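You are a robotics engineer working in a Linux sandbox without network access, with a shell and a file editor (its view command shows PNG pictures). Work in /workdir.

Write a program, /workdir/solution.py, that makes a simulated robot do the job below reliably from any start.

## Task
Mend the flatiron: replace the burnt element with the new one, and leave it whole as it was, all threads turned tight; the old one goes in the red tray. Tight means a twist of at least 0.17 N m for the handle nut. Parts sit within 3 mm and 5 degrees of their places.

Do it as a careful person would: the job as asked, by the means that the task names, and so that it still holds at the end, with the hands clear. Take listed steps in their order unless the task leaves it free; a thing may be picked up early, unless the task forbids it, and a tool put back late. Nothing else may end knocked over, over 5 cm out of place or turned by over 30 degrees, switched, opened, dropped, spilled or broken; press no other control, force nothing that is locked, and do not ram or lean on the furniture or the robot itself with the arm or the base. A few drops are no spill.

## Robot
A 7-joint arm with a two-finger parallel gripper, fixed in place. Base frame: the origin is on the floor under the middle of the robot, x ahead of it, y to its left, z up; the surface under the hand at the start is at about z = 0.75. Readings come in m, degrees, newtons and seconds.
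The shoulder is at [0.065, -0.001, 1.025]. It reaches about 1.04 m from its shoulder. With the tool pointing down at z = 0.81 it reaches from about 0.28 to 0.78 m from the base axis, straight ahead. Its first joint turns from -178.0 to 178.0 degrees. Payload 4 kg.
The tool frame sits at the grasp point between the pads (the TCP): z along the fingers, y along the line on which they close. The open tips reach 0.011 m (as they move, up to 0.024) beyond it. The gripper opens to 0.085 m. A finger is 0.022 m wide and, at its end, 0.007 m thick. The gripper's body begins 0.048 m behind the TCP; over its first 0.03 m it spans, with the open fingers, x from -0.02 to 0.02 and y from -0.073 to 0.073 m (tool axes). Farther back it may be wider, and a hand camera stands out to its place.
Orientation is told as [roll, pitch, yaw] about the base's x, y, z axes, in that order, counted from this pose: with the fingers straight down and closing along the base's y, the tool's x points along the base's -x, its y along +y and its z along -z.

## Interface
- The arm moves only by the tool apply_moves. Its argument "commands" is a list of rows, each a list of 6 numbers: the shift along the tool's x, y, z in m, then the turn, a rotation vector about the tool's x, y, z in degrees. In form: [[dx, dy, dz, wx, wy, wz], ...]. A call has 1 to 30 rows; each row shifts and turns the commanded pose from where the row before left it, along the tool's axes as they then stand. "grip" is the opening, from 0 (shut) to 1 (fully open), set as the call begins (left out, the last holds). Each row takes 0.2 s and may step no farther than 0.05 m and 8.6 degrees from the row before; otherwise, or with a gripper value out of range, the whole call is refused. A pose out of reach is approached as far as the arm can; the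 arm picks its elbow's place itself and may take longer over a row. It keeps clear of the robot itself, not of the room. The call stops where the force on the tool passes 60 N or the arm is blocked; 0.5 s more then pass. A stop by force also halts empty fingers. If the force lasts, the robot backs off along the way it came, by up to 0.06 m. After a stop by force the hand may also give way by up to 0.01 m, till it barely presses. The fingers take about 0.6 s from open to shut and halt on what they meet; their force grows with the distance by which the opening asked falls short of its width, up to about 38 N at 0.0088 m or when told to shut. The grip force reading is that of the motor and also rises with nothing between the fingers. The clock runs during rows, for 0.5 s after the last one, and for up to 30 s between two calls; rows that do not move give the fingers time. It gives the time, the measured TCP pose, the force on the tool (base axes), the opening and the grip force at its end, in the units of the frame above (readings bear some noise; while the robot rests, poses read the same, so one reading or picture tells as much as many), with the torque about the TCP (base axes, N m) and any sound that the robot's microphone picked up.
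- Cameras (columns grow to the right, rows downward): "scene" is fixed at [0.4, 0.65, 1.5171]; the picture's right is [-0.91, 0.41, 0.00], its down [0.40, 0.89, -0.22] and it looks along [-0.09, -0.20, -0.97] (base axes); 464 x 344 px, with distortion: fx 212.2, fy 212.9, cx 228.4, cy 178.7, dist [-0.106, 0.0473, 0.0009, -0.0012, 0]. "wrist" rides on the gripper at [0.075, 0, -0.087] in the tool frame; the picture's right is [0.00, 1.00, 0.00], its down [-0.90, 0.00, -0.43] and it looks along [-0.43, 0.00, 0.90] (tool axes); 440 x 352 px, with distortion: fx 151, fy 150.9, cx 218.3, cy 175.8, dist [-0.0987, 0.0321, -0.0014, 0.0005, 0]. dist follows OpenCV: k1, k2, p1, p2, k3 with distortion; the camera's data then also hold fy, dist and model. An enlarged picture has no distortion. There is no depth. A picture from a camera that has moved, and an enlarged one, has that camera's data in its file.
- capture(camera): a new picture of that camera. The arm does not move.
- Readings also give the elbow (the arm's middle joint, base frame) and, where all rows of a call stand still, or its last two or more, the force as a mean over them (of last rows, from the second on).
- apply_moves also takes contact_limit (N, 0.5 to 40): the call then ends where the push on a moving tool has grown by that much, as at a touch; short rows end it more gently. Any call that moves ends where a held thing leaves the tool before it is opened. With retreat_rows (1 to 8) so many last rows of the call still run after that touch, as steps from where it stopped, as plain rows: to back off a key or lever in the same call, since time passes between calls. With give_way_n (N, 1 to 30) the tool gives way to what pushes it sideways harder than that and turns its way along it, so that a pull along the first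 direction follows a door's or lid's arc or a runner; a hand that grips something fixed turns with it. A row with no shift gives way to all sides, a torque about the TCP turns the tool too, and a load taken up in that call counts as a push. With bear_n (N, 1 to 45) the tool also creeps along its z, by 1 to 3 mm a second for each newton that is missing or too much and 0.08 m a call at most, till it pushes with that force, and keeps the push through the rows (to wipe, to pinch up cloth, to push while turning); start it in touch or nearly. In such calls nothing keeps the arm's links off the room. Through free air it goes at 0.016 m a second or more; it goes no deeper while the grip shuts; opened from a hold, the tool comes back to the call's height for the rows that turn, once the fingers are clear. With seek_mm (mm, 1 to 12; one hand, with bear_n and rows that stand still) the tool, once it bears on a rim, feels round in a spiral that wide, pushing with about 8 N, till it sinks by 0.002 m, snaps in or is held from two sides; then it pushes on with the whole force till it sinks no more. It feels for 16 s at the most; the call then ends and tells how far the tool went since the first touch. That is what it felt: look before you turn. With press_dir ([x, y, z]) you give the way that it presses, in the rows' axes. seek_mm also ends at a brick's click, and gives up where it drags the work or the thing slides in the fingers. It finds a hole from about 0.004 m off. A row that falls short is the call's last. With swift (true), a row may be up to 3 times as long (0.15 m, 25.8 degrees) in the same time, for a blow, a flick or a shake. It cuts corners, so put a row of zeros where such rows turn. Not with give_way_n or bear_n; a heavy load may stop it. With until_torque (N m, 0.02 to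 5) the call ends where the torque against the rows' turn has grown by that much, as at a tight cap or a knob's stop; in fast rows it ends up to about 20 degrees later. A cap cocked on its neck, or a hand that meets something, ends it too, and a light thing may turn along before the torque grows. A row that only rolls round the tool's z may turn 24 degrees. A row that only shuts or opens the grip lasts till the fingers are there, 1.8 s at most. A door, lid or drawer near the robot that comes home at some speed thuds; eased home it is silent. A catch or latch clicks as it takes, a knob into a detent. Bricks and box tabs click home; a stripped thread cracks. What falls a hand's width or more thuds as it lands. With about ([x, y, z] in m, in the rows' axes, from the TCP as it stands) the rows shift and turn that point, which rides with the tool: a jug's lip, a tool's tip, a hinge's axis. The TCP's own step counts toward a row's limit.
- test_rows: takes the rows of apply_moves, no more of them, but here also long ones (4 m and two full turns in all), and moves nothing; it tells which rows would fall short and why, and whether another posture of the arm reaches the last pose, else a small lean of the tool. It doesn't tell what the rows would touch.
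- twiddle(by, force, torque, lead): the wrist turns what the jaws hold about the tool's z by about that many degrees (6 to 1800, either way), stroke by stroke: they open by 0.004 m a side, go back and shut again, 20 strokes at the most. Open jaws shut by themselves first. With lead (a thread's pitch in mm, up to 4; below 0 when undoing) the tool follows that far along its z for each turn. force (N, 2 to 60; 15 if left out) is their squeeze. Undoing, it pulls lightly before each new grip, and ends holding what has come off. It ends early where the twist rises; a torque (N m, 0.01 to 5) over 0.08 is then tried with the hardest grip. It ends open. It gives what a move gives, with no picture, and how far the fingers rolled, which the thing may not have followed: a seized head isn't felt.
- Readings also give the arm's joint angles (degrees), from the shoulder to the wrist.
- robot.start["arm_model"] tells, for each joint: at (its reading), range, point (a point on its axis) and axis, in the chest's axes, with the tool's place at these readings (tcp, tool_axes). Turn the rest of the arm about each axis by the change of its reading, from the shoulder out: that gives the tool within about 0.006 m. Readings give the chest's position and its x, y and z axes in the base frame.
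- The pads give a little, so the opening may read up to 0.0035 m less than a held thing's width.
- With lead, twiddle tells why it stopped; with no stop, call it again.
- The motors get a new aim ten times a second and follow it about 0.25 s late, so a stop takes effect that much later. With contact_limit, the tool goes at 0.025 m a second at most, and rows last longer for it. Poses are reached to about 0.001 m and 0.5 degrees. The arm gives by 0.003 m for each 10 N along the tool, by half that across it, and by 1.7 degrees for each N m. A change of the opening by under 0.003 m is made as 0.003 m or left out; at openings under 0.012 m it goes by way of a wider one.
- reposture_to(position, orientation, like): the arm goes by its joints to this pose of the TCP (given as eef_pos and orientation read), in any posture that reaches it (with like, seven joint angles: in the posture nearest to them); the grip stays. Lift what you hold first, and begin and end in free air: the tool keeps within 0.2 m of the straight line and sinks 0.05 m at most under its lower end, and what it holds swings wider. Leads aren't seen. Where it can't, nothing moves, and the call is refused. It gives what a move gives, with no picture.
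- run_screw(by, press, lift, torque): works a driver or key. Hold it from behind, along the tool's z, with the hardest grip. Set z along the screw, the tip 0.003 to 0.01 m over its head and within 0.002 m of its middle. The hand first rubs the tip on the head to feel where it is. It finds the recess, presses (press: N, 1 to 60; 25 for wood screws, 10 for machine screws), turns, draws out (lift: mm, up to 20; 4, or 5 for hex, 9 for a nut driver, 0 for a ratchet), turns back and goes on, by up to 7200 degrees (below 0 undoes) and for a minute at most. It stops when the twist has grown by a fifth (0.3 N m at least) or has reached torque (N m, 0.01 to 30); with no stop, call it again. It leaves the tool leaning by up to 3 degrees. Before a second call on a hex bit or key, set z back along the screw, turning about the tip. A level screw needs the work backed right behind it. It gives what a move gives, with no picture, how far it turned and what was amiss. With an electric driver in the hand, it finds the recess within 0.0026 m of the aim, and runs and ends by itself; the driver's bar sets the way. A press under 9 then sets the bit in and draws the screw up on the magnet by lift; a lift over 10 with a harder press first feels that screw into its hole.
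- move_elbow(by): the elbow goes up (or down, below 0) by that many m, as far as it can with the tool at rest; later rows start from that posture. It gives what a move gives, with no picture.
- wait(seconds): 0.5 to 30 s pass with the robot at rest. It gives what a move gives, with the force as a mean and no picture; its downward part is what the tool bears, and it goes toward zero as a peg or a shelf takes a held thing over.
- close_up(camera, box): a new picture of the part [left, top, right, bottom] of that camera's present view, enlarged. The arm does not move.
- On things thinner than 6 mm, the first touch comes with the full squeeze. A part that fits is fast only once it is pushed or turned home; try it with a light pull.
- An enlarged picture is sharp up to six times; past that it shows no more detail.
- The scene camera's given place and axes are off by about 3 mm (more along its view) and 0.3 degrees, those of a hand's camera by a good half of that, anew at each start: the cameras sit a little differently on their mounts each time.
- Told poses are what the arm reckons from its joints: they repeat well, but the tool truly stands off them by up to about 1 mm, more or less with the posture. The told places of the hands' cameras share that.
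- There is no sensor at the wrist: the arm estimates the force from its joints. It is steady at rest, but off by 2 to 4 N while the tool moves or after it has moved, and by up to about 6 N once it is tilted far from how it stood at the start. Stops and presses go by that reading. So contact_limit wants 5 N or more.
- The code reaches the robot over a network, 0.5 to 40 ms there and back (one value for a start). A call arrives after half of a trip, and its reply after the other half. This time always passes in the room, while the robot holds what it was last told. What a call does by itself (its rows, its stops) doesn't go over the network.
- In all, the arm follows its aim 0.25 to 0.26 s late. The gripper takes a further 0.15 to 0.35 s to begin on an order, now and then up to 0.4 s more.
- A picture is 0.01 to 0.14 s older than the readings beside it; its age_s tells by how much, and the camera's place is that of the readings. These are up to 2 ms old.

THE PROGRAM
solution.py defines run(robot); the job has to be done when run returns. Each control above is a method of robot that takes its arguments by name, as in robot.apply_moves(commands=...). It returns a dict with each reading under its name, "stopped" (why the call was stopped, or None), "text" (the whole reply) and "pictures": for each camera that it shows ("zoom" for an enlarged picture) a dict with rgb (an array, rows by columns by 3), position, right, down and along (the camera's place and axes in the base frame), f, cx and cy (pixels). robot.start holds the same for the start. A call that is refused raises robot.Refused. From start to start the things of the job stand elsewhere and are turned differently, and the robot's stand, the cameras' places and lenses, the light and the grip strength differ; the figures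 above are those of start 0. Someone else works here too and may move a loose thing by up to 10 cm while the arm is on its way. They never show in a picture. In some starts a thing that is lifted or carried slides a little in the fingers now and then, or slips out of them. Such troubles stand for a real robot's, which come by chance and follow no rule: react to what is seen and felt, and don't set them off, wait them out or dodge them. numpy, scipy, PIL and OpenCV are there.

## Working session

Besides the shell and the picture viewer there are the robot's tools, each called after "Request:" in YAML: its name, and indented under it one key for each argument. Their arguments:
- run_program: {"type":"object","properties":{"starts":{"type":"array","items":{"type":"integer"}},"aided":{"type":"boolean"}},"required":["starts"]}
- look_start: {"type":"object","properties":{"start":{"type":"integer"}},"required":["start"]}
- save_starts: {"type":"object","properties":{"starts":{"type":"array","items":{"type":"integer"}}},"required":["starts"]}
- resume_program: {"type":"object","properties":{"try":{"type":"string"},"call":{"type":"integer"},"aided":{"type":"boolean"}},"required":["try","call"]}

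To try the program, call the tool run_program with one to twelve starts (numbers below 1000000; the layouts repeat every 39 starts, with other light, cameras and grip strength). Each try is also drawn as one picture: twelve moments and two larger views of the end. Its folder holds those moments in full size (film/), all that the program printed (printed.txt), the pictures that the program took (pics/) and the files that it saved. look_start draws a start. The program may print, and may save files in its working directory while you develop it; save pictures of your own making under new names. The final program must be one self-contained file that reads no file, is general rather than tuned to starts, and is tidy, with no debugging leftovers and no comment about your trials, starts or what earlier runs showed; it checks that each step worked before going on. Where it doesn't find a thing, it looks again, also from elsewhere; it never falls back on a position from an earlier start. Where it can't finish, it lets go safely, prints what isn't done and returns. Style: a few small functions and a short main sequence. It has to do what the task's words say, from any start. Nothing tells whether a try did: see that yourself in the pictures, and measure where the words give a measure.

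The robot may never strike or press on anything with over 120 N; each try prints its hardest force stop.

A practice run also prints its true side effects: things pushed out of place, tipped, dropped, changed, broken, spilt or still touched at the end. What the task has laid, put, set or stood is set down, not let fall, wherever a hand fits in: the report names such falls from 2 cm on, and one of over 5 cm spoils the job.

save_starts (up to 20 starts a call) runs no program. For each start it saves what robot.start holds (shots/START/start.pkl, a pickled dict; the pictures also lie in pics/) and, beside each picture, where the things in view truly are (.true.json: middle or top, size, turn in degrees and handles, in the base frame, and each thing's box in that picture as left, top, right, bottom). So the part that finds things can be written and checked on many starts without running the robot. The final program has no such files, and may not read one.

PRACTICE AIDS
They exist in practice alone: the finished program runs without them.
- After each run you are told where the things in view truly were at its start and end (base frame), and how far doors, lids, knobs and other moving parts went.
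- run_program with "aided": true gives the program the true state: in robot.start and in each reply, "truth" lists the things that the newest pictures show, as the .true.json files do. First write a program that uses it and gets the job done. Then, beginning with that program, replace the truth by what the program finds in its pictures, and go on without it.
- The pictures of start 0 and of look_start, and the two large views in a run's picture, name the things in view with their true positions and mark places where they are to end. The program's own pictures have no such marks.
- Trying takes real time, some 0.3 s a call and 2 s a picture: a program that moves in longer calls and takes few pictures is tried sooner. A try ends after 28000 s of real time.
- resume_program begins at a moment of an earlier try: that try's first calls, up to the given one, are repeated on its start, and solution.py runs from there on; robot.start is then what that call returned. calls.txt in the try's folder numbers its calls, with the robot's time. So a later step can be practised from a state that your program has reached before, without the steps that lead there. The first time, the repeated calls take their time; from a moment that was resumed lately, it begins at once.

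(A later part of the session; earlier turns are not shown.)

View /workdir/runs/044_start50715/film.png

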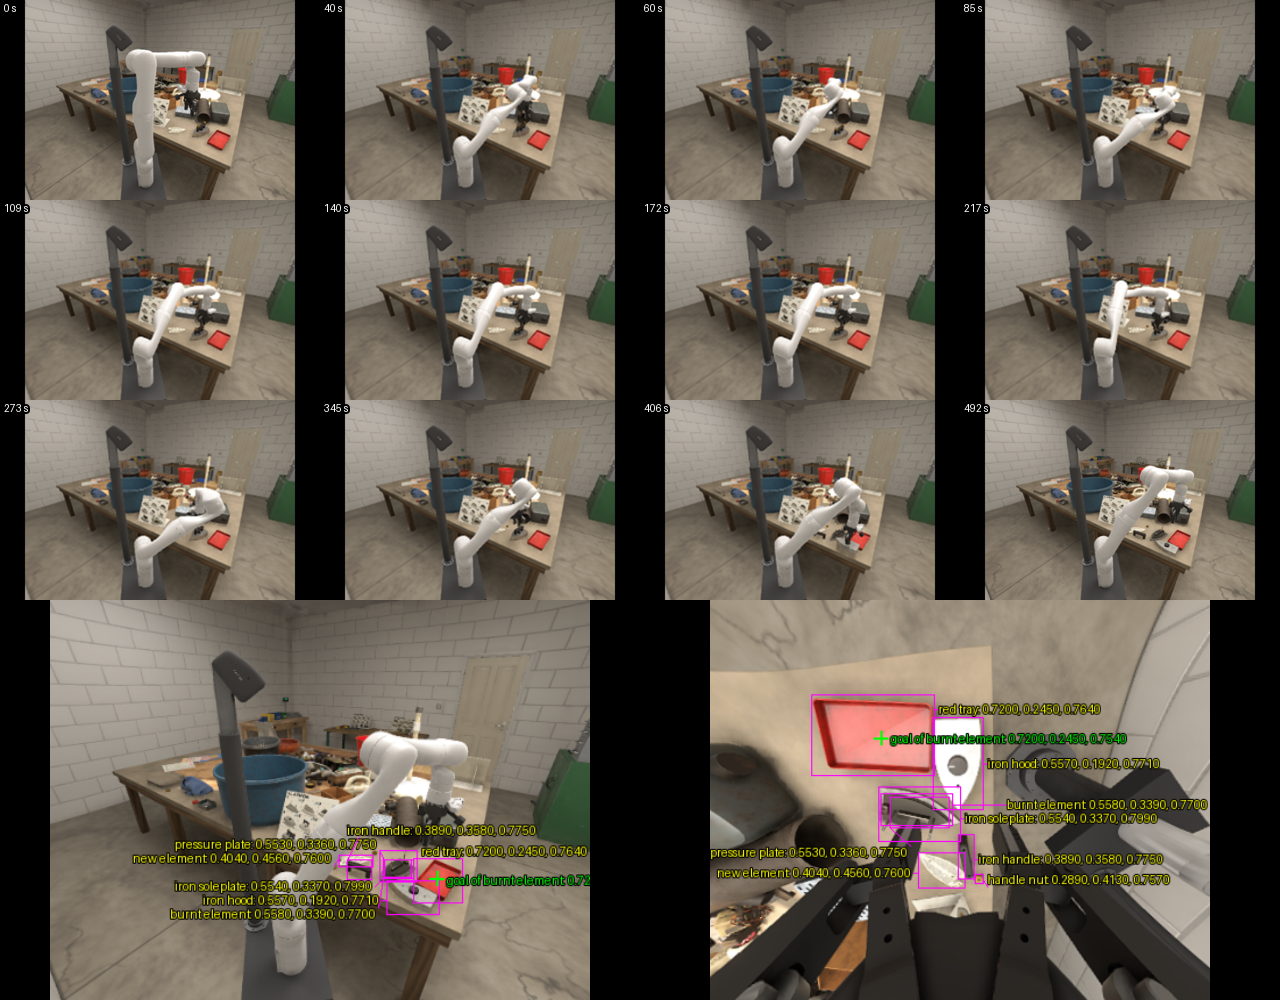

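```bash
cd /workdir; cat src/00_head.py src/10_geom.py src/20_parts.py src/40_arm.py; tail -60 runs/044_start50715/calls.txt | cut -c1-200
```

```text
"""Mends the flatiron: takes it apart, swaps the element and builds it up again."""
from collections import namedtuple
from contextlib import suppress
from copy import copy
from functools import cache
from itertools import accumulate, chain, product

import cv2
import numpy as np
from numpy.linalg import inv, norm
from scipy import fft, ndimage
from scipy.spatial import ConvexHull
from scipy.spatial.transform import Rotation

TABLE = 0.75


class Mishap(Exception):
    """A step went otherwise than it was meant to."""


# ---------------------------------------------------------------- geometry

def pose(x=0.0, y=0.0, z=0.0, yaw=0.0):
    """A 4 x 4 pose that is turned by yaw degrees about z."""
    c, s = np.cos(np.radians(yaw)), np.sin(np.radians(yaw))
    return np.array([[c, -s, 0, x], [s, c, 0, y], [0, 0, 1, z], [0, 0, 0, 1.0]])


def nudge(six):
    """The pose of a shift (m) and a rotation vector (degrees)."""
    frame = np.eye(4)
    frame[:3, :3] = Rotation.from_rotvec(np.radians(six[3:])).as_matrix()
    frame[:3, 3] = six[:3]
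    return frame


def tipped(about_x=0.0, about_y=0.0):
    return nudge(np.r_[0, 0, 0, about_x, about_y, 0])


def raised(at, by):
    return pose(z=by) @ at


def at_height(at, z):
    return raised(at, z - at[2, 3])


def six_of(frame):
    return np.r_[frame[:3, 3], Rotation.from_matrix(frame[:3, :3]).as_rotvec(degrees=True)]


def carried(frame, points):
    return points @ frame[:3, :3].T + frame[:3, 3]


def yaw_of(frame):
    return np.degrees(np.arctan2(frame[1, 0], frame[0, 0]))


def tilt_of(frame):
    return np.degrees(np.arccos(np.clip(frame[2, 2], -1, 1)))


def wrap(degrees):
    return (degrees + 180) % 360 - 180


def gap(a, b):
    """The level distance between two poses."""
    return norm(a[:2, 3] - b[:2, 3])


def apart(a, b):
    """How far two poses differ, with a degree counted as 2 mm."""
    return norm(six_of(inv(a) @ b) * [1, 1, 1, 0.002, 0.002, 0.002])


def ring(x, y, z):
    return np.column_stack(np.broadcast_arrays(x, y, z)).astype(float)


def boat(back, nose, half, z, widest=-0.026):
    """The outline that soleplate, element, pressure plate and hood share."""
    aft, fore = np.linspace(1, 0, 3, endpoint=False), np.linspace(0, 1, 10)
    x = np.r_[widest + (back - widest) * aft, widest + (nose - widest) * fore]
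    y = half * np.r_[1 - 0.126 * aft ** 1.6, np.maximum(1 - fore ** 2, 0.025)]
    return ring(np.r_[x, x[::-1]], np.r_[-y, y[::-1]], z)


def disc(x, radius, z, stretch=0.0):
    angle = np.radians(np.arange(7.5, 360, 15))
    return ring(x + radius * np.cos(angle) + stretch * np.sign(np.cos(angle)), radius * np.sin(angle), z)


def oblong(x0, x1, y0, y1, z):
    return ring([x0, x1, x1, x0], [y0, y0, y1, y1], z)


def along(a, b, spacing=0.002):
    """Points on the segments from a to b, about evenly spaced, with their directions."""
    length = norm(b - a, axis=1)
    ends = np.cumsum(length)
    count = max(12, int(ends[-1] / spacing))
    s = (np.arange(count) + 0.5) * ends[-1] / count
    k = np.searchsorted(ends, s)
    way = (b - a)[k] / length[k, None]
    return np.hstack([b[k] - way * (ends[k] - s)[:, None], way])


class Solid:
    """A convex body, given by its rims from the bottom up; the one that it rests on shows only with foot."""

    def __init__(self, *rims, foot=False):
        self.rims, self.foot = rims, foot
        self.planes = np.unique(ConvexHull(np.vstack(rims)).equations.round(5), axis=0)

    def hides(self, points, eye):
        depth = points @ self.planes[:, :3].T + self.planes[:, 3] + 0.0003
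        rate = (eye - points) @ self.planes[:, :3].T + 1e-12
        t = -depth / rate
        return np.where(rate < 0, t, 0).max(1).clip(0) < np.where(rate > 0, t, 1).min(1).clip(None, 1)

    def flanks(self, eye):
        """The upright edges along which the body turns away from the eye."""
        edges = []
        for low, high in zip(self.rims, self.rims[1:]):
            facing = (np.cross(np.roll(low, -1, 0) - low, high - low) * (eye - low)).sum(1) > 0
            turn = facing != np.roll(facing, 1)
            if turn.any() and high[0, 2] - low[0, 2] > 0.005:
                edges.append(along(low[turn], high[turn]))
        return edges


def block(x0, x1, y0, y1, z0, z1):
    return Solid(oblong(x0, x1, y0, y1, z0), oblong(x0, x1, y0, y1, z1))


def peg(x, radius, z0, z1):
    return Solid(disc(x, radius, z0), disc(x, radius, z1), foot=True)


class Shape:
    """Solids and flat marks: what a thing shows of edges, and what it hides."""

    def __init__(self, solids, marks=()):
        self.solids, self.marks = list(solids), list(marks)
        self.edges, self.under_edges = (np.vstack([along(loop, np.roll(loop, -1, 0)) for loop in self.marks + [
            rim for solid in self.solids for rim in solid.rims[::way][not solid.foot:]]]) for way in (1, -1))
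        self.corners = np.vstack([rim for solid in self.solids for rim in solid.rims])
        hull = self.corners[ConvexHull(self.corners[:, :2]).vertices] * [1, 1, 0]
        self.outline = along(hull, np.roll(hull, -1, 0), 0.012)[:, :3]

    def lowest(self, at):
        return carried(at, self.corners)[:, 2].min()

    def hides(self, points, eye):
        return np.any([solid.hides(points, eye) for solid in self.solids], axis=0)

    def seen_from(self, eye):
        flanks = [edges for solid in self.solids for edges in solid.flanks(eye)]
        edges = np.vstack([self.edges if eye[2] > 0 else self.under_edges] + flanks)
        return edges[~self.hides(edges[:, :3], eye)]


def joined(placed):
    """One shape made of (shape, pose) pairs."""
    solids = [Solid(*(carried(at, rim) for rim in solid.rims), foot=solid.foot)
              for shape, at in placed for solid in shape.solids]
    return Shape(solids, [carried(at, mark) for shape, at in placed for mark in shape.marks])


# ---------------------------------------------------------------- the things
# A part's frame lies on its underside midway between the studs, x toward the nose.

STUDS = (-0.046, 0.046)
STUD_TOP = 0.0976
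TRAY_FLOOR = 0.004


def holes(top):
    return [disc(x, 0.0036, z) for x in STUDS for z in (0, top)]


def sheet(back, nose, half, thick, foot=False):
    return Solid(boat(back, nose, half, 0), boat(back, nose, half, thick), foot=foot)


PINS = Shape([Solid(disc(x, 0.0029, 0.01), disc(x, 0.0029, 0.0953), disc(x, 0.0018, STUD_TOP)) for x in STUDS])
SOLE = Shape([sheet(-0.088, 0.1118, 0.0515, 0.01)] + PINS.solids)
ELEMENT = Shape([sheet(-0.0778, 0.0902, 0.0411, 0.004), block(-0.0766, -0.0612, -0.0126, 0.0126, 0.004, 0.02)],
                holes(0.004))
PLATE = Shape([sheet(-0.0577, 0.082, 0.038, 0.006, foot=True), block(-0.036, 0.036, -0.007, 0.007, 0.006, 0.022)],
              holes(0.006))
HOOD = Shape([Solid(boat(-0.088, 0.1086, 0.0506, 0), boat(-0.0844, 0.1018, 0.0455, 0.0284)),
              peg(0, 0.0197, 0.0284, 0.0405)], holes(0.0284))
HANDLE = Shape([Solid(disc(0, 0.0121, 0.0323, 0.0483), disc(0, 0.0121, 0.0468, 0.0483), disc(0, 0.0087, 0.05, 0.0478),
                      foot=True)] + [peg(x, 0.0113, 0, 0.0323) for x in STUDS], holes(0.05))
NUT = Shape([Solid(disc(0, 0.0124, 0.005), disc(0, 0.012, 0.014), foot=True), peg(0, 0.0072, 0, 0.005)],
            [disc(0, 0.0037, z) for z in (0, 0.014)])
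TRAY = Shape([block(-0.1095, 0.1095, -0.0645, 0.0645, 0, 0.028)])

EDGE_X, EDGE_LEAN, EDGE_DEPTH = -0.066, 35, 0.006
BY_THE_EDGES = pose(EDGE_X, 0, 0.0025) @ tipped(0, EDGE_LEAN - 180) @ pose(z=EDGE_DEPTH)
ASKEW = [pose()] + [tipped(tilt * np.cos(way), tilt * np.sin(way))
                    for tilt, count in ((12, 6), (24, 10), (36, 14)) for way in np.arange(count) * 2 * np.pi / count]
EITHER_WAY = [tilt @ tipped(degrees) for degrees in (0, 180) for tilt in ASKEW]
Grip = namedtuple("Grip", "hand width")


def top_grips(width, hand, shifts=(0,), yaws=(0, 180)):
    return [Grip(hand @ pose(x, yaw=yaw), width) for x in shifts for yaw in yaws]


def round_grips(width, steepest, places=(0,), sides=(90,)):
    """Grips across an upright cylinder, from beside it and from under it."""
    stations = (steepest, (90, 0.01, 0.017), (120, 0.008, 0.02), (150, 0.0023, 0.0185), (180, 0.002, 0.016))
    return [Grip(pose(x, 0, z, side) @ tipped(0, pitch) @ pose(z=back), width)
            for x, side, (pitch, z, back) in product(places, sides, stations)]


class Thing:
    """A thing of the job.

    It has a seat on the iron, grips (the proper one first, then makeshifts for after a fall),
    turns that leave it looking the same and attitudes in which it may land.
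    """

    def __init__(self, name, shape, seat=None, grips=(), turns=(0,), attitudes=EITHER_WAY):
        self.name, self.shape, self.seat, self.turns, self.attitudes = name, shape, seat, turns, attitudes
        self.grips, self.grip = grips, grips and grips[0].hand
        self.middle = pose(*(shape.corners.min(0) + shape.corners.max(0)) / 2)


iron = Thing("iron", SOLE, grips=top_grips(0.024, pose(z=0.0975)))
tray = Thing("red tray", TRAY, turns=(0, 180))
burnt, fresh = (Thing(name, ELEMENT, pose(z=0.01),
                      top_grips(0.0255, pose(-0.073, 0, 0.031, 180)) + top_grips(0.078, BY_THE_EDGES))
                for name in ("burnt element", "new element"))
plate = Thing("pressure plate", PLATE, pose(z=0.014), top_grips(0.014, pose(z=0.033), (0, -0.024, 0.024)))
hood = Thing("hood", HOOD, pose(z=0.0105), top_grips(0.04, pose(z=0.054), yaws=range(0, 360, 45)))
handle = Thing("handle", HANDLE, pose(z=0.039),
               top_grips(0.024, pose(z=0.0585), (0, -0.03, 0.03))
               + round_grips(0.0235, (68, 0.008, 0.021), STUDS, (90, -90)),
               (0, 180), EITHER_WAY + [tilt @ tipped(90) for tilt in ASKEW])
nuts = [Thing(name, NUT, pose(x, 0, 0.089), [Grip(pose(z=0.03), 0.0245), *round_grips(0.0245, (60, 0.01, 0.02))],
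              range(-180, 180, 5), [tipped(degrees) for degrees in range(0, 181, 45)])
        for name, x in zip(("rear nut", "front nut"), STUDS)]


def finger_tips(opening):
    """How far the fingers reach below the grasp point."""
    return np.sqrt(0.0567 ** 2 - (opening / 2 - 0.0055) ** 2) - 0.032


def hand_shape(opening):
    """Palm, pads, fingers and knuckles."""
    half, tip = opening / 2, finger_tips(opening)
    solids = [block(-0.021, 0.021, -0.075, 0.075, 0.056, 0.08), block(-0.038, 0.038, -0.075, 0.075, 0.075, 0.085)]
    for side in (-1, 1):
        solids += [block(-0.012, 0.012, side * (half - 0.0005), side * (half + 0.008), -0.0005 - tip, 0.038 - tip),
                   block(-0.009, 0.009, side * (half + 0.002), side * (half + 0.016), 0.008 - tip, 0.04 - tip),
                   Solid(oblong(-0.0205, 0.0205, side * (half + 0.0005), side * (half + 0.022), 0.037 - tip),
                         oblong(-0.0205, 0.0205, side * 0.0055, side * 0.075, 0.065))]
    return Shape(solids)


def intrusion(points, opening):
    """How far points in the hand's frame lie in the way of its fingers, knuckles, palm or camera as it comes down."""
    half, tip = opening / 2, finger_tips(opening)
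    boxes = [(-0.011, 0.011, half + 0.012, -tip), (-0.021, 0.021, half + 0.025, 0.037 - tip),
             (-0.021, 0.021, 0.075, 0.048), (-0.04, 0.04, 0.045, 0.075), (-0.1, 0, 0.03, 0.065)]
    x, y, z = points.T
    return max(np.min([x - x0, x1 - x, y1 - abs(y), z - z0], axis=0).max() for x0, x1, y1, z0 in boxes)


# ---------------------------------------------------------------- the arm
# The hand's pose is told upright: z points up the fingers and x away from the camera.

UPRIGHT = np.diag([-1.0, 1.0, -1.0, 1.0])
SHOULDER = np.array([0.06, 0.0, 1.025])
UPPER_ARM, FOREARM, WRIST = 0.42, 0.314, 0.3095
REACH = 0.722
FULL_OPENING = 0.085


def bearing(at):
    return np.degrees(np.arctan2(*(at[:2, 3] - SHOULDER[:2])[::-1]))


def radius(at):
    return norm(at[:2, 3] - SHOULDER[:2])


def twist(at):
    """How far the wrist is turned from the middle of its range."""
    return wrap(180 - bearing(at) + yaw_of(at))


def facing(at, turned=0.0):
    """The upright pose at a place that has the wrist turned so far."""
    return pose(*at[:3, 3], bearing(at) - 180 + turned)


def upright(at):
    return facing(at, twist(at))


def polar(degrees, out, z):
    return pose(*SHOULDER[:2], 0, degrees) @ pose(out, 0, z, 180)


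def strain(hand, shifts=0.0):
    """How awkward a pose of the hand is with the elbow up, or the pose after each of some shifts."""
    out = hand[:3, 3] + shifts - SHOULDER
    wrist = out + WRIST * hand[:3, 2]
    reach, heading = norm(wrist, axis=-1), np.arctan2(wrist[..., 1], wrist[..., 0])
    slope = np.arcsin(wrist[..., 2] / reach) - np.arccos(
        np.clip((reach ** 2 + FOREARM ** 2 - UPPER_ARM ** 2) / (2 * reach * FOREARM), -1, 1))
    forearm = np.stack([np.cos(slope) * np.cos(heading), np.cos(slope) * np.sin(heading), np.sin(slope)], -1)
    hinge = np.cross(forearm, hand[:3, 2])
    bent = hinge[..., 0] * np.sin(heading) - hinge[..., 1] * np.cos(heading)
    turned = np.maximum(abs(np.degrees(np.arctan2(hinge @ hand[:3, 0], hinge @ hand[:3, 1]))),
                        abs(wrap(180 - np.degrees(np.arctan2(out[..., 1], out[..., 0])) + yaw_of(hand))))
    beyond = np.max([reach - REACH, 0.34 - reach, 0.33 - norm(out[..., :2], axis=-1), (turned - 160) / 500,
                     (0.1 - bent) / 10, (forearm @ hand[:3, 2] - 0.3) / 10], axis=0)
    return 0.0005 * turned + 10 * (abs(reach - 0.53) - 0.135).clip(0) + 500 * beyond.clip(0)


def leaned(at):
    """The pose, leaning as much as it takes to have the wrist within reach."""
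    axis = np.cross(at[:3, 3] - SHOULDER, at[:3, 2])
    axis = at[:3, :3].T @ axis / norm(axis)
    for degrees in np.arange(0, 30, 0.25):
        leaning = at @ nudge(np.r_[0, 0, 0, axis * degrees])
        if norm(leaning[:3, 3] + WRIST * leaning[:3, 2] - SHOULDER) <= REACH:
            break
    return leaning


def between(a, b, step=0.04, pivot=np.eye(4), via=None):
    """Poses from a to b that keep the wrist within its range.

    The pivot goes straight; with via it goes by that place and does its turning there.
    """
    first, last = (np.r_[(at @ pivot)[:3, 3], twist(at) + wrap(twist(at @ pivot) - twist(at)),
                         six_of(pose(yaw=-yaw_of(at)) @ at)[3:]] for at in (a, b))
    stations = [first, last] if via is None else [first, np.r_[via, first[2:]], np.r_[via, last[2:]], last]
    poses = []
    for start, end in zip(stations, stations[1:]):
        turn = abs(end[3] - start[3] + wrap(bearing(pose(*end[:3])) - bearing(pose(*start[:3]))))
        count = int(np.ceil(max(norm(end[:3] - start[:3]) / step, np.hypot(turn, norm(end[4:] - start[4:])) / 7.8, 1)))
        poses += [facing(pose(*s[:3]), s[3]) @ nudge(np.r_[0, 0, 0, s[4:]]) @ inv(pivot)
                  for s in np.linspace(start, end, count + 1)[1:]]
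    return poses


class Arm:
    """The robot, with an estimate of the pose it was last told: the joints stick a little short of that."""

    def __init__(self, robot):
        self.robot, self.reading = robot, robot.start
        self.aim = self.hand
        self.lens = robot.start["pictures"]["wrist"]
        self.to_camera = inv(self.hand) @ View(self.lens).camera
        self.mount = np.eye(4)

    @property
    def hand(self):
        at = pose(*self.reading["eef_pos"])
        at[:3, :3] = Rotation.from_euler("xyz", self.reading["orientation"], degrees=True).as_matrix()
        return at

    @property
    def opening(self):
        return self.reading["opening"]

    @property
    def torque(self):
        return self.reading["wrist_torque"][2]

    @property
    def contorted(self):
        first, *_, last = self.reading["joint angles"]
        return max(abs(wrap(first - bearing(self.hand))), abs(wrap(last - twist(self.hand)))) > 90

    def take_note(self, reading, path):
        """Keeps the reply to a move along a path; tells whether the hand got to its end."""
        self.reading, self.aim = reading, path[-1]
        hand, stopped = self.hand, reading["stopped"]
        if stopped:
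            line = [a @ nudge(six_of(inv(a) @ b) * k / 20) for a, b in zip(path, path[1:]) for k in range(21)]
            self.aim = min(line, key=lambda at: apart(at, hand)) if "row's line" in stopped else hand
        arrived = apart(self.aim, hand) < 0.012
        self.aim = self.aim @ nudge(six_of(inv(self.aim) @ hand) * (0.15 if arrived else 1))
        if stopped and "asked" not in stopped:
            raise Mishap("the arm " + stopped.split(";")[0])
        return arrived and not stopped

    def rows(self, steps, **options):
        """Runs steps given as poses in the hand's frame; tells whether all of them ran."""
        rows = []
        for step in steps:
            six = six_of(step).round(8)
            count = int(np.ceil(max(norm(six[:3]) / 0.049, norm(six[3:]) / (8.5 if six[:5].any() else 23.9), 1)))
            rows += [inv(nudge(six * k / count)) @ nudge(six * (k + 1) / count) for k in range(count)]
        for first in range(0, len(rows), 30):
            batch = rows[first:first + 30]
            commands = [six_of(UPRIGHT @ row @ UPRIGHT).round(7).tolist() for row in batch]
            path = list(accumulate(batch, np.matmul, initial=self.aim))
            if not self.take_note(self.robot.apply_moves(commands=commands, **options), path):
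                return False
        return True

    def follow(self, poses, **options):
        poses = [self.aim] + [leaned(at) for at in poses]
        return self.rows([inv(a) @ b for a, b in zip(poses, poses[1:])], **options)

    def go(self, goal, step=0.04, **options):
        return self.follow(between(self.aim, goal, step), **options)

    def rise(self, z):
        if self.aim[2, 3] < z - 0.005:
            self.go(at_height(self.aim, z))

    def swing(self, goal):
        """Goes through free air to a pose and has the elbow up there."""
        angles = Rotation.from_matrix(goal[:3, :3]).as_euler("xyz", degrees=True)
        try:
            reading = self.robot.reposture_to(position=goal[:3, 3].tolist(), orientation=angles.tolist(),
                                              like=[float(bearing(goal)), 30, 0, 70, 0, 80, float(twist(goal))])
        except self.robot.Refused:
            return self.go(goal)
        return self.take_note(reading, [self.aim, goal])

    def fingers(self, opening):
        self.rows([pose()], grip=min(1.0, opening / FULL_OPENING))

    def roll(self, degrees):
        self.rows([pose(yaw=step) for step in np.diff(np.linspace(0, degrees, 2 + abs(degrees) // 23))])

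    def feel(self, goal, limit=6, step=0.002):
        """Goes slowly toward a pose; tells whether it got there without meeting anything."""
        return self.go(goal, step, contact_limit=limit)

    def look(self, points):
        """A picture from the hand, enlarged to the points."""
        uv = View(self.lens).project(points, self.hand @ self.to_camera)
        size = np.array(self.lens["rgb"].shape[1::-1])
        half = size / 2 * np.clip(((np.ptp(uv, axis=0) + 16) / size).max(), 0.25, 1)
        middle = np.clip((uv.min(0) + uv.max(0)) / 2, half, size - half)
        return self.picture(np.r_[middle - half, middle + half])

    def picture(self, box):
        reply = self.robot.close_up(camera="wrist", box=[int(round(edge)) for edge in box])
        view = View(reply["pictures"]["zoom"], self.mount)
        view.hand = view.camera @ inv(self.to_camera @ self.mount)
        view.block(hand_shape(self.opening), view.hand)
        return view


222 420.2 s apply_moves
223 420.3 s close_up
224 422.0 s apply_moves
225 422.1 s close_up
226 423.3 s apply_moves
227 424.4 s apply_moves
228 425.9 s apply_moves
229 427.5 s apply_moves
230 429.2 s apply_moves
231 429.2 s close_up
232 431.2 s apply_moves
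233 431.2 s close_up
234 432.4 s apply_moves
235 433.6 s apply_moves
236 435.1 s apply_moves
237 436.7 s apply_moves
238 438.3 s apply_moves
239 438.4 s close_up
240 440.4 s apply_moves
241 440.4 s close_up
242 441.6 s apply_moves
243 442.8 s apply_moves
244 444.2 s apply_moves
245 445.8 s apply_moves
246 447.5 s apply_moves
247 447.5 s close_up
248 449.6 s apply_moves
249 449.6 s close_up
250 450.8 s apply_moves
251 451.9 s apply_moves
252 453.2 s apply_moves
253 454.9 s apply_moves
254 456.6 s apply_moves
255 456.6 s close_up
256 458.7 s apply_moves
257 458.7 s close_up
258 463.2 s apply_moves
259 464.3 s apply_moves
260 465.6 s apply_moves
261 467.2 s apply_moves
262 468.9 s apply_moves
263 468.9 s close_up
264 470.9 s apply_moves
265 471.0 s close_up
266 472.2 s apply_moves
267 473.3 s apply_moves
268 474.6 s apply_moves
269 476.3 s apply_moves
270 477.9 s apply_moves
271 478.0 s close_up
272 479.8 s apply_moves
273 479.8 s close_up
274 481.0 s apply_moves
275 482.1 s apply_moves
276 483.6 s apply_moves
277 485.1 s apply_moves
278 487.7 s apply_moves
279 488.9 s apply_moves
280 490.2 s apply_moves
281 491.6 s apply_moves
```

```bash
cd /workdir; cat build.py; cat exp/debug.py | head -120; cat lg.sh evs.sh mkres.py; sed -n 180,230p runs/044_start50715/calls.txt | tr '\n' ';'
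```

```text
import sys, glob
# build.py            -> final file;  build.py dbg [drops rate seed only,only] -> with diagnostics;  build.py file -> experiment in place of main
files = sorted(glob.glob('/workdir/src/*.py'))
a = sys.argv[1:]
if a[:1] == ['dbg']: files.append('/workdir/exp/debug.py')
elif a: files = files[:-1] + a
text = ''.join(open(f).read() for f in files).rstrip() + '\n'
if a[:1] == ['dbg']:
    o = a[1:] + ['0', '0.01', '0', ''][len(a) - 1:]
    text = text.replace('DROPS = 0 ', 'DROPS, RATE, SEED, ONLY = %s, %s, %s, %r ' % (*o[:3], [x for x in o[3].split(',') if x]))
open('/workdir/solution.py', 'w').write(text)


# ==== diagnostics (practice only)
import time, functools, traceback, pickle, random
np.set_printoptions(suppress=True, linewidth=200)
D = dict(arm=None, truth={}, t0=time.time(), drops=0, mishaps=0)
DROPS = 0   # set by build.py: how many things the harness lets fall in a try
def _mm(a, b): return ' '.join('%.1f' % x for x in six_of(inv(a) @ b) * [1e3, 1e3, 1e3, 1, 1, 1])
def _p(a): return 'None' if a is None else '(%.4f %.4f %.4f y%.1f t%.1f)' % (*a[:3, 3], yaw_of(a), tilt_of(a))
def _now(): return '%6.1f #%d' % (D['arm'].reading['clock'], D['n']) if D['arm'] else ''
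class _Robot:
    def __init__(s, r):
        s._r = r; s.start = r.start; s.Refused = r.Refused; D['n'] = 0
        s.rng = random.Random(int(r.start['pictures']['wrist']['rgb'].sum()) + SEED)
    def _drop(s, kw):
        b = D.get('bench'); rows = kw['commands']
        if not b or b.held in (None, iron) or D['drops'] >= DROPS or 'grip' in kw or D.get('screwing') or b.arm.opening > b.grip.width + 0.004: return None
        if ONLY and not any(o in b.held.name for o in ONLY): return None
        if b.held.shape.lowest(b.arm.aim @ b.hold) < TABLE + 0.01 or s.rng.random() > RATE * len(rows) * (0.3 if 'contact_limit' in kw else 1): return None
        k = s.rng.randrange(len(rows)) + 1
        r = s.raw('apply_moves', **{**kw, 'commands': rows[:k]})
        if r['stopped']: return r
        D['drops'] += 1
        s.raw('apply_moves', commands=[[0] * 6] * 3, grip=(r['opening'] + 0.012) / 0.085)
        r = dict(s.raw('apply_moves', commands=[[0] * 6], grip=0))
        print(_now(), 'DROPPED', b.held.name, _p(b.arm.hand @ b.hold), r['eef_pos'])
        r['stopped'] = 'the held thing left the tool'
        return r
    def raw(s, name, **kw):
        r = getattr(s._r, name)(**kw); D['n'] += 1
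        if r.get('truth'): D['truth'] = r['truth']
        if 'eef_pos' in r:
            o = {k: v for k, v in kw.items() if k not in ('commands', 'position', 'orientation', 'like')}
            line = '%s #%d %s n%d %s p%s o%s F%s M%s w%s q %s %s %s' % (r['clock'], D['n'], name, len(kw.get('commands', [])), o, r['eef_pos'], r['orientation'], r['force'], r['wrist_torque'], r['opening'], [round(q) for q in r['joint angles']], r['stopped'] or '', r.get('sound', ''))
            D['log'].write(line + ' N%s\n' % [(t['yaw'], t['centre'][2]) for t in r.get('truth') or [] if 'nut' in t['name']])
            if r.get('sound') or (r['stopped'] and 'contact_limit' not in kw) or 'left' in str(r['stopped']): print('   !!', line)
        else: D['log'].write('#%d %s %s\n' % (D['n'], name, kw))
        D['log'].flush()
        return r
    def __getattr__(s, name):
        return lambda **kw: (name == 'apply_moves' and s._drop(kw)) or s.raw(name, **kw)
def _wrap(owner, name, after=None, before=None, always=None):
    f = owner[name] if isinstance(owner, dict) else getattr(owner, name)
    @functools.wraps(f)
    def g(*a, **k):
        if before: before(*a, **k)
        try: r = f(*a, **k)
        finally:
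            if always: always()
        if after: after(r, *a, **k)
        return r
    if isinstance(owner, dict): owner[name] = g
    else: setattr(owner, name, g)
G = globals()
def _truth(*keys): return [(t['name'], t.get('centre'), t.get('yaw'), t.get('tilt')) for t in D['truth'] if not keys or any(k in t['name'] for k in keys)]
def _key(t): return t.name.split()[-1] if t is not iron else 'sole'
def _fit(r, views, shape, start, freedom=FLAT, reach=0.005, **k):
    if D.get('inner') or D.get('searching'): return
    kind = [n for n, v in G.items() if v is freedom and n.isupper()]
    print(_now(), '     fit', kind, 'score %.2f' % r[1], 'moved', _mm(start, r[0]), _p(r[0]), 'mount ' + _mm(np.eye(4), r[2]) if k else '')
    D['fits'].append((D['n'], kind, start, r[0], r[1], D['arm'].mount, D['arm'].opening, D['bench'].held and D['bench'].held.name, D['bench'].hold, [p.name for p in D['bench'].stack]))
def _search(r, s, t, views, grid, fallen=False):
    print(_now(), '  search', t.name, len(views), 'fallen' if fallen else '', len(r), *[_p(a) for a in r[:3]], 'cpu %.1f' % (time.process_time() - D['cpu']), [x[1:] for x in _truth(_key(t))] if fallen else '')
    D['searches'].append(dict(n=D['n'], thing=t.name, views=len(views), corner=grid.corner, shape=grid.shape, fallen=fallen, found=r, mount=s.arm.mount, opening=s.arm.opening,
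                              places={k.name: v for k, v in s.places.items()}, stack=[p.name for p in s.stack], truth=D['truth']))
_wrap(G, 'fit', _fit)
_wrap(G, 'best_fit', lambda r, v, sh, st, o, fr: _fit(r, [v], sh, st, fr), lambda *a: D.update(inner=1), lambda: D.update(inner=0))
_wrap(Bench, '__init__', lambda r, s, robot: D.update(arm=s.arm, bench=s))
_wrap(Bench, 'search', _search, lambda *a, **k: D.update(searching=1, cpu=time.process_time()), lambda: D.update(searching=0))
_wrap(Bench, 'check_hold', lambda r, s: print(_now(), '  hold', r, s.held.name, _mm(inv(s.held.grip), s.hold), s.arm.opening))
_wrap(Bench, 'examine', lambda r, s, t, at: print(_now(), '  examined', t.name, r, _p(s.places[t])))
_wrap(Bench, 'best_grip', lambda r, s, t: print(_now(), '  grip', t.name, [i for i, g in enumerate(t.grips) if g is r], 'hand', _p(s.places[t] @ r.hand), 'twist %.0f' % twist(s.places[t] @ r.hand)))
_wrap(G, 'final_stroke', lambda r, a: print(_now(), '  final stroke', r, 'twist %.0f' % twist(a.aim)))
_wrap(Bench, 'sees_seated', lambda r, s, t: print(_now(), '  seated', t.name, r))
_wrap(Table, 'still_bare', lambda r, s, *a: print(_now(), '  bare', r))
_wrap(G, 'lower', lambda r, a, g, t: print(_now(), '  lowered', r, 'over %.1f' % ((a.hand - g)[2, 3] * 1e3), a.reading['force'], bool(a.reading['stopped'])))
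_wrap(Mishap, '__init__', lambda r, s, *a: print(_now(), 'MISHAP', *a))
for _n in ('unscrew', 'start_thread', 'screw_down'):
    _wrap(G, _n, before=lambda *a: D.update(screwing=1), always=lambda: D.update(screwing=0))
for _n in ('pick_up', 'set_down', 'put_on', 'thread_on', 'start_thread', 'screw_down', 'leave_hold', 'turn_up', 'turn_over', 'lay', 'slide_iron'):
    _wrap(G, _n, before=lambda b, *a, n=_n, **k: print(_now(), n.upper(), *[x.name if isinstance(x, Thing) else _p(x) for x in a], b.held and b.held.name, 'real %.0f' % (time.time() - D['t0'])))
_pick_up, _plan, _done = pick_up, plan, set()
def pick_up(bench, thing):
    mounted = thing in bench.stack
    _pick_up(bench, thing)
    R = bench.arm.robot
    if DROPS == -1 and mounted and thing not in _done and (not ONLY or any(o in thing.name for o in ONLY)):
        _done.add(thing)
        if R.rng.random() < RATE:
            w = 0.02 if thing in (handle, *nuts) else 0.04
            bench.arm.go(bench.arm.aim @ pose(R.rng.uniform(-0.03, 0.03), R.rng.uniform(-w, w)))
            print(_now(), 'DROPPED', thing.name, _p(bench.arm.hand @ bench.hold))
            bench.arm.rows([pose()] * 3, grip=(bench.arm.opening + 0.012) / 0.085); bench.arm.fingers(0)
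            raise Mishap('harness drop')
def plan(bench):
    steps = _plan(bench)
    if DROPS < 0: steps = steps[:[s[0] for s in steps].index('put the new element on')]
    return steps
def _flip(bench, part):
    arm = bench.arm
    if part is handle:
        pick_up(bench, part); hand = pose(z=0.075)
    else:
        keep = part.grips; x, z, w = (-0.069, 0.014, 0.0255) if part is fresh else (-0.02, 0.016, 0.014)
        part.grips = [g for lean in (-38, 38) for g in top_grips(w, pose(x, 0, z) @ tipped(0, lean) @ pose(z=0.017))]
        try: pick_up(bench, part)
        finally: part.grips = keep
        lean = six_of(pose(yaw=-yaw_of(arm.aim)) @ arm.aim)[4]
        hand = pose(z=0.22) @ tipped(0, -np.sign(lean) * 80)
    place = turning_place(bench, [hand], disc(0, 0.07, 0) + (hand @ bench.hold @ part.middle)[:3, 3] * [1, 1, 0])
    arm.rise(TABLE + 0.25); bench.travel(place @ hand); arm.go(place @ hand @ tipped(arm.robot.rng.choice([-38, 38]) * (part is handle)))
    print(_now(), 'DROPPED', part.name, _p(arm.hand @ bench.hold)); arm.rows([pose()] * 3, grip=0.8); part is handle and arm.go(raised(arm.aim, 0.06)); arm.fingers(0); raise Mishap('harness drop')
def _cycle(bench, part):
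    if not D.get('flipped'):
        D['flipped'] = 1; _flip(bench, part)
    transfer(bench, part, park); D['flipped'] = 0
_plan1 = plan
def plan(bench):
    steps = _plan1(bench)
    if DROPS == -2:
#!/bin/bash
# lg.sh run from to [width]: log lines between two clock times
awk -v a=$2 -v b=$3 '{t=($1=="!!")?$2:$1; if (t+0>0) c=t+0; if (c>=a && c<=b) print}' runs/$1/log.txt | sed -E "s/\[\('iron sole.*//; s/ +/ /g" | cut -c1-${4:-190}
#!/bin/bash
# evs.sh run [n]: short event list
bash ev.sh $1 999 230 | sed -E "s/\[\(\[.*//" | grep -v " search \|seated" | cut -c1-${3:-130} | head -${2:-24}
# mkres.py run call body.py : debug build that restores the state of the fallen-search at that call, then runs body(bench)
import sys, pickle, base64, zlib, subprocess
run, call, body = sys.argv[1], int(sys.argv[2]), sys.argv[3]
subprocess.run(['python3','build.py','dbg'])
S=pickle.load(open(f'runs/{run}/state.pkl','rb'))
x=[s for s in S['searches'] if s['n']<=call][-1]
tb={k:S['table'][k] for k in ('grid','top','open','room')}
blob=base64.b64encode(zlib.compress(pickle.dumps((x,tb)))).decode()
open('solution.py','a').write('''
import base64, zlib
def _restore(robot):
    x, tb = pickle.loads(zlib.decompress(base64.b64decode(%r)))
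    T = {t.name: t for t in [iron, tray, burnt, fresh, plate, hood, handle] + nuts}
    b = Bench(robot); b.arm.mount = x['mount']
    b.stack = [T[n] for n in x['stack']]; b.places = {T[n]: a for n, a in x['places'].items()}
    b.table = Table.__new__(Table); vars(b.table).update(tb); g = Grid.__new__(Grid); vars(g).update(tb['grid']); b.table.grid = g
    b.note_place(T[x['thing']], x['found'][0])
    return b
_run_dbg = run
def run(robot):
    pics = robot.capture(camera='wrist')['pictures']
    robot.start = dict(robot.apply_moves(commands=[[0]*6]), pictures=pics)
    _run_dbg(robot)
def _run(robot):
    body(_restore(robot))
''' % blob + open(body).read())
180 359.4 s apply_moves;181 359.5 s close_up;182 360.7 s apply_moves;183 362.0 s apply_moves;184 366.0 s apply_moves;185 367.3 s apply_moves;186 368.7 s apply_moves;187 369.8 s apply_moves;188 369.8 s close_up;189 376.6 s apply_moves;190 376.6 s close_up;191 379.6 s apply_moves;192 379.7 s close_up;193 381.6 s apply_moves;194 382.5 s apply_moves;195 384.1 s apply_moves;196 385.7 s apply_moves;197 390.0 s apply_moves;198 390.9 s apply_moves;199 390.9 s close_up;200 394.8 s apply_moves;201 394.9 s close_up;202 396.1 s apply_moves;203 397.2 s apply_moves;204 398.7 s apply_moves;205 400.3 s apply_moves;206 402.0 s apply_moves;207 402.1 s close_up;208 404.1 s apply_moves;209 404.1 s close_up;210 405.3 s apply_moves;211 406.5 s apply_moves;212 408.0 s apply_moves;213 409.6 s apply_moves;214 411.3 s apply_moves;215 411.3 s close_up;216 413.2 s apply_moves;217 413.3 s close_up;218 414.5 s apply_moves;219 415.6 s apply_moves;220 417.1 s apply_moves;221 418.6 s apply_moves;222 420.2 s apply_moves;223 420.3 s close_up;224 422.0 s apply_moves;225 422.1 s close_up;226 423.3 s apply_moves;227 424.4 s apply_moves;228 425.9 s apply_moves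;229 427.5 s apply_moves;230 429.2 s apply_moves;
```

```bash
cd /workdir; ls runs/044_start50715/pics | tail -50 | tr '\n' ' '; cat runs/045_start780030/printed.txt; cat runs/045_start780037/printed.txt
```

```text
213_zoom.json 213_zoom.png 215_zoom.json 215_zoom.png 223_zoom.json 223_zoom.png 225_zoom.json 225_zoom.png 227_zoom.json 227_zoom.png 235_zoom.json 235_zoom.png 237_zoom.json 237_zoom.png 243_zoom.json 243_zoom.png 245_zoom.json 245_zoom.png 252_zoom.json 252_zoom.png 254_zoom.json 254_zoom.png 260_zoom.json 260_zoom.png 262_zoom.json 262_zoom.png 269_zoom.json 269_zoom.png 271_zoom.json 271_zoom.png 277_zoom.json 277_zoom.png 279_zoom.json 279_zoom.png 285_zoom.json 285_zoom.png 287_zoom.json 287_zoom.png 294_zoom.json 294_zoom.png 296_zoom.json 296_zoom.png 302_zoom.json 302_zoom.png 304_zoom.json 304_zoom.png 311_zoom.json 311_zoom.png 313_zoom.json 313_zoom.png can't find the iron
can't find the iron
can't find the iron
the rear nut is tight at about 0.37 N m
the front nut is tight at about 0.29 N m
The iron is mended.
the hood didn't come to rest where it should
the hood didn't come to rest where it should
the hood didn't come to rest where it should
the hood didn't come to rest where it should
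the hood didn't come to rest where it should
the hood didn't come to rest where it should
the hood didn't come to rest where it should
the hood didn't come to rest where it should
the fingers missed the rear nut
the rear nut is tight at about 0.40 N m
the front nut is tight at about 0.36 N m
The iron is mended.
```

```bash
cd /workdir; cat > exp/e20.py <<'EOF'

def run(robot):
    def show(tag, r):
        print(tag, {k: r[k] for k in ('clock', 'eef_pos', 'orientation', 'force', 'wrist_torque', 'opening', 'joint angles', 'elbow', 'stopped') if k in r})
    show('start', robot.start)
    for i in range(3):
        r = robot.apply_moves(commands=[[0, 0, 0.002, 0, 0, 0]] * 18 if i == 0 else [[0, 0, 0.002, 0, 0, 0]] * 8, contact_limit=6 if i == 0 else 9)
        show('feel', r)
        print(r['text'][:600])
        show('wait', robot.wait(seconds=0.5))
        robot.capture(camera='wrist')
        if r['force'][2] > 8: break
    robot.capture(camera='scene')
EOF
python3 build.py exp/e20.py
```

```text
(no output)
```

Request:
resume_program:
  try: "044_start50715"
  call: 202
  aided: true

```text
start 50715: the program ran to its end; ended at 408 s after 10 calls; force stops 0; side effects: ir hood is still touched; picture: runs/046_start50715/film.png
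truly, at the start (base frame, m): iron soleplate middle [0.594, 0.375, 0.799], turned -154.0 degrees; iron hood middle [0.594, 0.375, 0.782], turned -154.0 degrees; iron handle middle [0.603, 0.38, 0.814], turned -154.0 degrees; new element middle [0.404, 0.456, 0.76], turned -6.0 degrees; red tray top [0.719, 0.244, 0.754], turned 126.0 degrees
truly, at the end (base frame, m): iron soleplate middle [0.554, 0.337, 0.799], turned -154.0 degrees; pressure plate middle [0.553, 0.336, 0.775], turned -154.0 degrees; iron hood middle [0.558, 0.191, 0.822], turned 131.0 degrees; iron handle middle [0.389, 0.358, 0.775], turned -40.0 degrees; new element middle [0.404, 0.456, 0.76], turned -6.0 degrees; handle nut middle [0.516, 0.485, 0.757], turned -173.0 degrees; burnt element middle [0.558, 0.339, 0.77], turned -154.0 degrees; red tray top [0.719, 0.244, 0.754], turned 126.0 degrees; red tray middle [0.719, 0.244, 0.764], turned -54.0 degrees
]
elbow: [0.3441, 0.003, 1.335]
joints allow a turn about the tool's z of: [150.0, -290.0]
chest position: [0.0001, 0.0001, 1.0247]
chest axes: [[1.0, 0.0, 0.0], [0.0, 1.0, 0.0], [0.0, 0.0, 1.0]]
wait {'clock': 401.2, 'eef_pos': [0.564, 0.1824, 0.886], 'orientation': [-0.3, -0.2, 130.2], 'force': [0.2, -0.5, -0.9], 'wrist_torque': [0.04, 0.04, 0.12], 'opening': 0.0399, 'joint angles': [1.9, 43.0, -31.9, 80.6, 23.6, 62.8, -87.4], 'elbow': [0.3441, 0.003, 1.335], 'stopped': None}
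feel {'clock': 403.4, 'eef_pos': [0.5639, 0.1824, 0.8695], 'orientation': [-0.3, -0.2, 130.2], 'force': [0.0, -0.3, -1.9], 'wrist_torque': [-0.02, -0.04, 0.18], 'opening': 0.0399, 'joint angles': [2.3, 44.1, -31.2, 81.8, 24.1, 60.6, -87.9], 'elbow': [0.35, 0.005, 1.3289], 'stopped': None}
clock: 403.4
eef_pos: [0.5639, 0.1824, 0.8695]
orientation: [-0.3, -0.2, 130.2]
force: [0.0, -0.3, -1.9]
wrist_torque: [-0.02, -0.04, 0.18]
opening: 0.0399
finger_force: 43.1
joint angles: [2.3, 44.1, -31.2, 81.8, 24.1, 60.6, -87.9]
elbow: [0.35, 0.005, 1.3289]
joints allow a turn about the tool's z of: [150.0, -290.0]
chest position: [0.0001, 0.0001, 1.0247]
chest axes: [[1.0, 0.0, 0.0], [0.0, 1.0, 0.0], [0.0, 0.0, 1.0]]
wait {'clock': 404.4, 'eef_pos': [0.5639, 0.1827, 0.8701], 'orientation': [-0.3, -0.2, 130.2], 'force': [-0.1, -0.3, -1.9], 'wrist_torque': [-0.02, -0.05, 0.19], 'opening': 0.0399, 'joint angles': [2.3, 44.0, -31.2, 81.8, 24.1, 60.7, -87.8], 'elbow': [0.35, 0.0052, 1.3299], 'stopped': None}
feel {'clock': 406.6, 'eef_pos': [0.5644, 0.1824, 0.8535], 'orientation': [-0.3, -0.2, 130.2], 'force': [0.2, 0.3, -1.6], 'wrist_torque': [-0.15, 0.04, 0.05], 'opening': 0.0399, 'joint angles': [2.6, 45.2, -30.4, 82.7, 24.6, 58.5, -88.2], 'elbow': [0.3559, 0.0069, 1.3241], 'stopped': None}
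clock: 406.6
eef_pos: [0.5644, 0.1824, 0.8535]
orientation: [-0.3, -0.2, 130.2]
force: [0.2, 0.3, -1.6]
wrist_torque: [-0.15, 0.04, 0.05]
opening: 0.0399
finger_force: 42.4
joint angles: [2.6, 45.2, -30.4, 82.7, 24.6, 58.5, -88.2]
elbow: [0.3559, 0.0069, 1.3241]
joints allow a turn about the tool's z of: [150.0, -290.0]
chest position: [0.0001, 0.0001, 1.0247]
chest axes: [[1.0, 0.0, 0.0], [0.0, 1.0, 0.0], [0.0, 0.0, 1.0]]
wait {'clock': 407.6, 'eef_pos': [0.5646, 0.1824, 0.8539], 'orientation': [-0.3, -0.2, 130.2], 'force': [0.2, 0.2, -1.5], 'wrist_torque': [-0.16, 0.01, 0.02], 'opening': 0.0399, 'joint angles': [2.6, 45.2, -30.4, 82.7, 24.6, 58.5, -88.2], 'elbow': [0.3559, 0.0069, 1.3241], 'stopped': None}
```

```bash
cd /workdir; grep -E "^(start|feel|wait)" runs/046_start50715/printed.txt | cut -c1-330; tail -14 runs/046_start50715/calls.txt; head -5 runs/046_start50715/calls.txt
```

```text
start {'clock': 396.1, 'eef_pos': [0.5646, 0.1822, 0.9223], 'orientation': [-0.3, -0.2, 130.2], 'force': [0.8, 0.1, -3.0], 'wrist_torque': [-0.12, 0.19, 0.14], 'opening': 0.0399, 'joint angles': [1.4, 40.8, -33.4, 77.5, 22.6, 68.0, -86.4], 'elbow': [0.332, 0.0001, 1.346], 'stopped': None}
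feel {'clock': 400.2, 'eef_pos': [0.5641, 0.1825, 0.8859], 'orientation': [-0.3, -0.2, 130.2], 'force': [0.2, -0.5, -0.9], 'wrist_torque': [0.05, 0.05, 0.12], 'opening': 0.0399, 'joint angles': [2.0, 43.0, -31.9, 80.6, 23.6, 62.8, -87.4], 'elbow': [0.3441, 0.003, 1.335], 'stopped': None}
wait {'clock': 401.2, 'eef_pos': [0.564, 0.1824, 0.886], 'orientation': [-0.3, -0.2, 130.2], 'force': [0.2, -0.5, -0.9], 'wrist_torque': [0.04, 0.04, 0.12], 'opening': 0.0399, 'joint angles': [1.9, 43.0, -31.9, 80.6, 23.6, 62.8, -87.4], 'elbow': [0.3441, 0.003, 1.335], 'stopped': None}
feel {'clock': 403.4, 'eef_pos': [0.5639, 0.1824, 0.8695], 'orientation': [-0.3, -0.2, 130.2], 'force': [0.0, -0.3, -1.9], 'wrist_torque': [-0.02, -0.04, 0.18], 'opening': 0.0399, 'joint angles': [2.3, 44.1, -31.2, 81.8, 24.1, 60.6, -87.9], 'elbow': [0.35, 0.005, 1.3289], 'stopped': None}
wait {'clock': 404.4, 'eef_pos': [0.5639, 0.1827, 0.8701], 'orientation': [-0.3, -0.2, 130.2], 'force': [-0.1, -0.3, -1.9], 'wrist_torque': [-0.02, -0.05, 0.19], 'opening': 0.0399, 'joint angles': [2.3, 44.0, -31.2, 81.8, 24.1, 60.7, -87.8], 'elbow': [0.35, 0.0052, 1.3299], 'stopped': None}
feel {'clock': 406.6, 'eef_pos': [0.5644, 0.1824, 0.8535], 'orientation': [-0.3, -0.2, 130.2], 'force': [0.2, 0.3, -1.6], 'wrist_torque': [-0.15, 0.04, 0.05], 'opening': 0.0399, 'joint angles': [2.6, 45.2, -30.4, 82.7, 24.6, 58.5, -88.2], 'elbow': [0.3559, 0.0069, 1.3241], 'stopped': None}
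wait {'clock': 407.6, 'eef_pos': [0.5646, 0.1824, 0.8539], 'orientation': [-0.3, -0.2, 130.2], 'force': [0.2, 0.2, -1.5], 'wrist_torque': [-0.16, 0.01, 0.02], 'opening': 0.0399, 'joint angles': [2.6, 45.2, -30.4, 82.7, 24.6, 58.5, -88.2], 'elbow': [0.3559, 0.0069, 1.3241], 'stopped': None}
199 390.9 s close_up
200 394.8 s apply_moves
201 394.9 s close_up
202 396.1 s apply_moves
203 400.2 s apply_moves
204 401.2 s wait
205 401.2 s capture
206 403.4 s apply_moves
207 404.4 s wait
208 404.4 s capture
209 406.6 s apply_moves
210 407.6 s wait
211 407.6 s capture
212 407.6 s capture
1 11.5 s reposture_to
2 11.5 s close_up
3 13.5 s reposture_to
4 13.5 s close_up
5 16.0 s reposture_to
```

```bash
cd /workdir; cat > exp/e20.py <<'EOF'

def run(robot):
    def show(tag, r):
        print(tag, {k: r[k] for k in ('clock', 'eef_pos', 'orientation', 'force', 'wrist_torque', 'opening', 'stopped') if k in r})
    show('start', robot.start)
    show('wait', robot.wait(seconds=0.5))
    robot.capture(camera='wrist')
EOF
python3 build.py exp/e20.py
```

```text
(no output)
```

Request:
resume_program:
  try: "044_start50715"
  call: 203

```text
start 50715: the program ran to its end; ended at 398 s after 2 calls; force stops 0; side effects: ir hood is still touched; picture: runs/047_start50715/film.png
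truly, at the start (base frame, m): iron soleplate middle [0.594, 0.375, 0.799], turned -154.0 degrees; iron hood middle [0.594, 0.375, 0.782], turned -154.0 degrees; iron handle middle [0.603, 0.38, 0.814], turned -154.0 degrees; new element middle [0.404, 0.456, 0.76], turned -6.0 degrees; red tray top [0.719, 0.244, 0.754], turned 126.0 degrees
truly, at the end (base frame, m): iron soleplate middle [0.554, 0.337, 0.799], turned -154.0 degrees; pressure plate middle [0.553, 0.336, 0.775], turned -154.0 degrees; iron hood middle [0.557, 0.19, 0.802], turned 131.0 degrees; iron handle middle [0.389, 0.358, 0.775], turned -40.0 degrees; new element middle [0.404, 0.456, 0.76], turned -6.0 degrees; handle nut middle [0.516, 0.485, 0.757], turned -173.0 degrees; burnt element middle [0.558, 0.339, 0.77], turned -154.0 degrees; red tray top [0.719, 0.244, 0.754], turned 126.0 degrees; red tray middle [0.719, 0.244, 0.764], turned -54.0 degrees
start {'clock': 397.2, 'eef_pos': [0.5644, 0.1822, 0.8342], 'orientation': [-0.3, -0.1, 130.3], 'force': [-0.5, 0.3, -1.9], 'wrist_torque': [-0.1, -0.05, 0.08], 'opening': 0.0399, 'stopped': None}
wait {'clock': 398.2, 'eef_pos': [0.5645, 0.182, 0.8342], 'orientation': [-0.3, -0.2, 130.2], 'force': [-0.4, 0.2, -2.1], 'wrist_torque': [-0.08, -0.05, 0.1], 'opening': 0.0399, 'stopped': None}
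```

Request:
resume_program:
  try: "044_start50715"
  call: 204

```text
start 50715: the program ran to its end; ended at 400 s after 2 calls; force stops 0; side effects: ir hood is still touched; picture: runs/048_start50715/film.png
truly, at the start (base frame, m): iron soleplate middle [0.594, 0.375, 0.799], turned -154.0 degrees; iron hood middle [0.594, 0.375, 0.782], turned -154.0 degrees; iron handle middle [0.603, 0.38, 0.814], turned -154.0 degrees; new element middle [0.404, 0.456, 0.76], turned -6.0 degrees; red tray top [0.719, 0.244, 0.754], turned 126.0 degrees
truly, at the end (base frame, m): iron soleplate middle [0.554, 0.337, 0.799], turned -154.0 degrees; pressure plate middle [0.553, 0.336, 0.775], turned -154.0 degrees; iron hood middle [0.557, 0.191, 0.799], turned 131.0 degrees; iron handle middle [0.389, 0.358, 0.775], turned -40.0 degrees; new element middle [0.404, 0.456, 0.76], turned -6.0 degrees; handle nut middle [0.516, 0.485, 0.757], turned -173.0 degrees; burnt element middle [0.558, 0.339, 0.77], turned -154.0 degrees; red tray top [0.719, 0.244, 0.754], turned 126.0 degrees; red tray middle [0.719, 0.244, 0.764], turned -54.0 degrees
start {'clock': 398.7, 'eef_pos': [0.5649, 0.182, 0.8315], 'orientation': [-0.4, -0.1, 130.2], 'force': [0.1, -0.2, -0.6], 'wrist_torque': [-0.05, -0.1, 0.03], 'opening': 0.0399, 'stopped': "stopped in row 5: the force on the tool changed by as much as was asked; the commanded pose now lies on the row's line, as far along as the tool got"}
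wait {'clock': 399.8, 'eef_pos': [0.5637, 0.1824, 0.8314], 'orientation': [-0.5, -0.1, 130.2], 'force': [0.2, 0.1, 0.1], 'wrist_torque': [0.04, -0.08, 0.02], 'opening': 0.0399, 'stopped': None}
```

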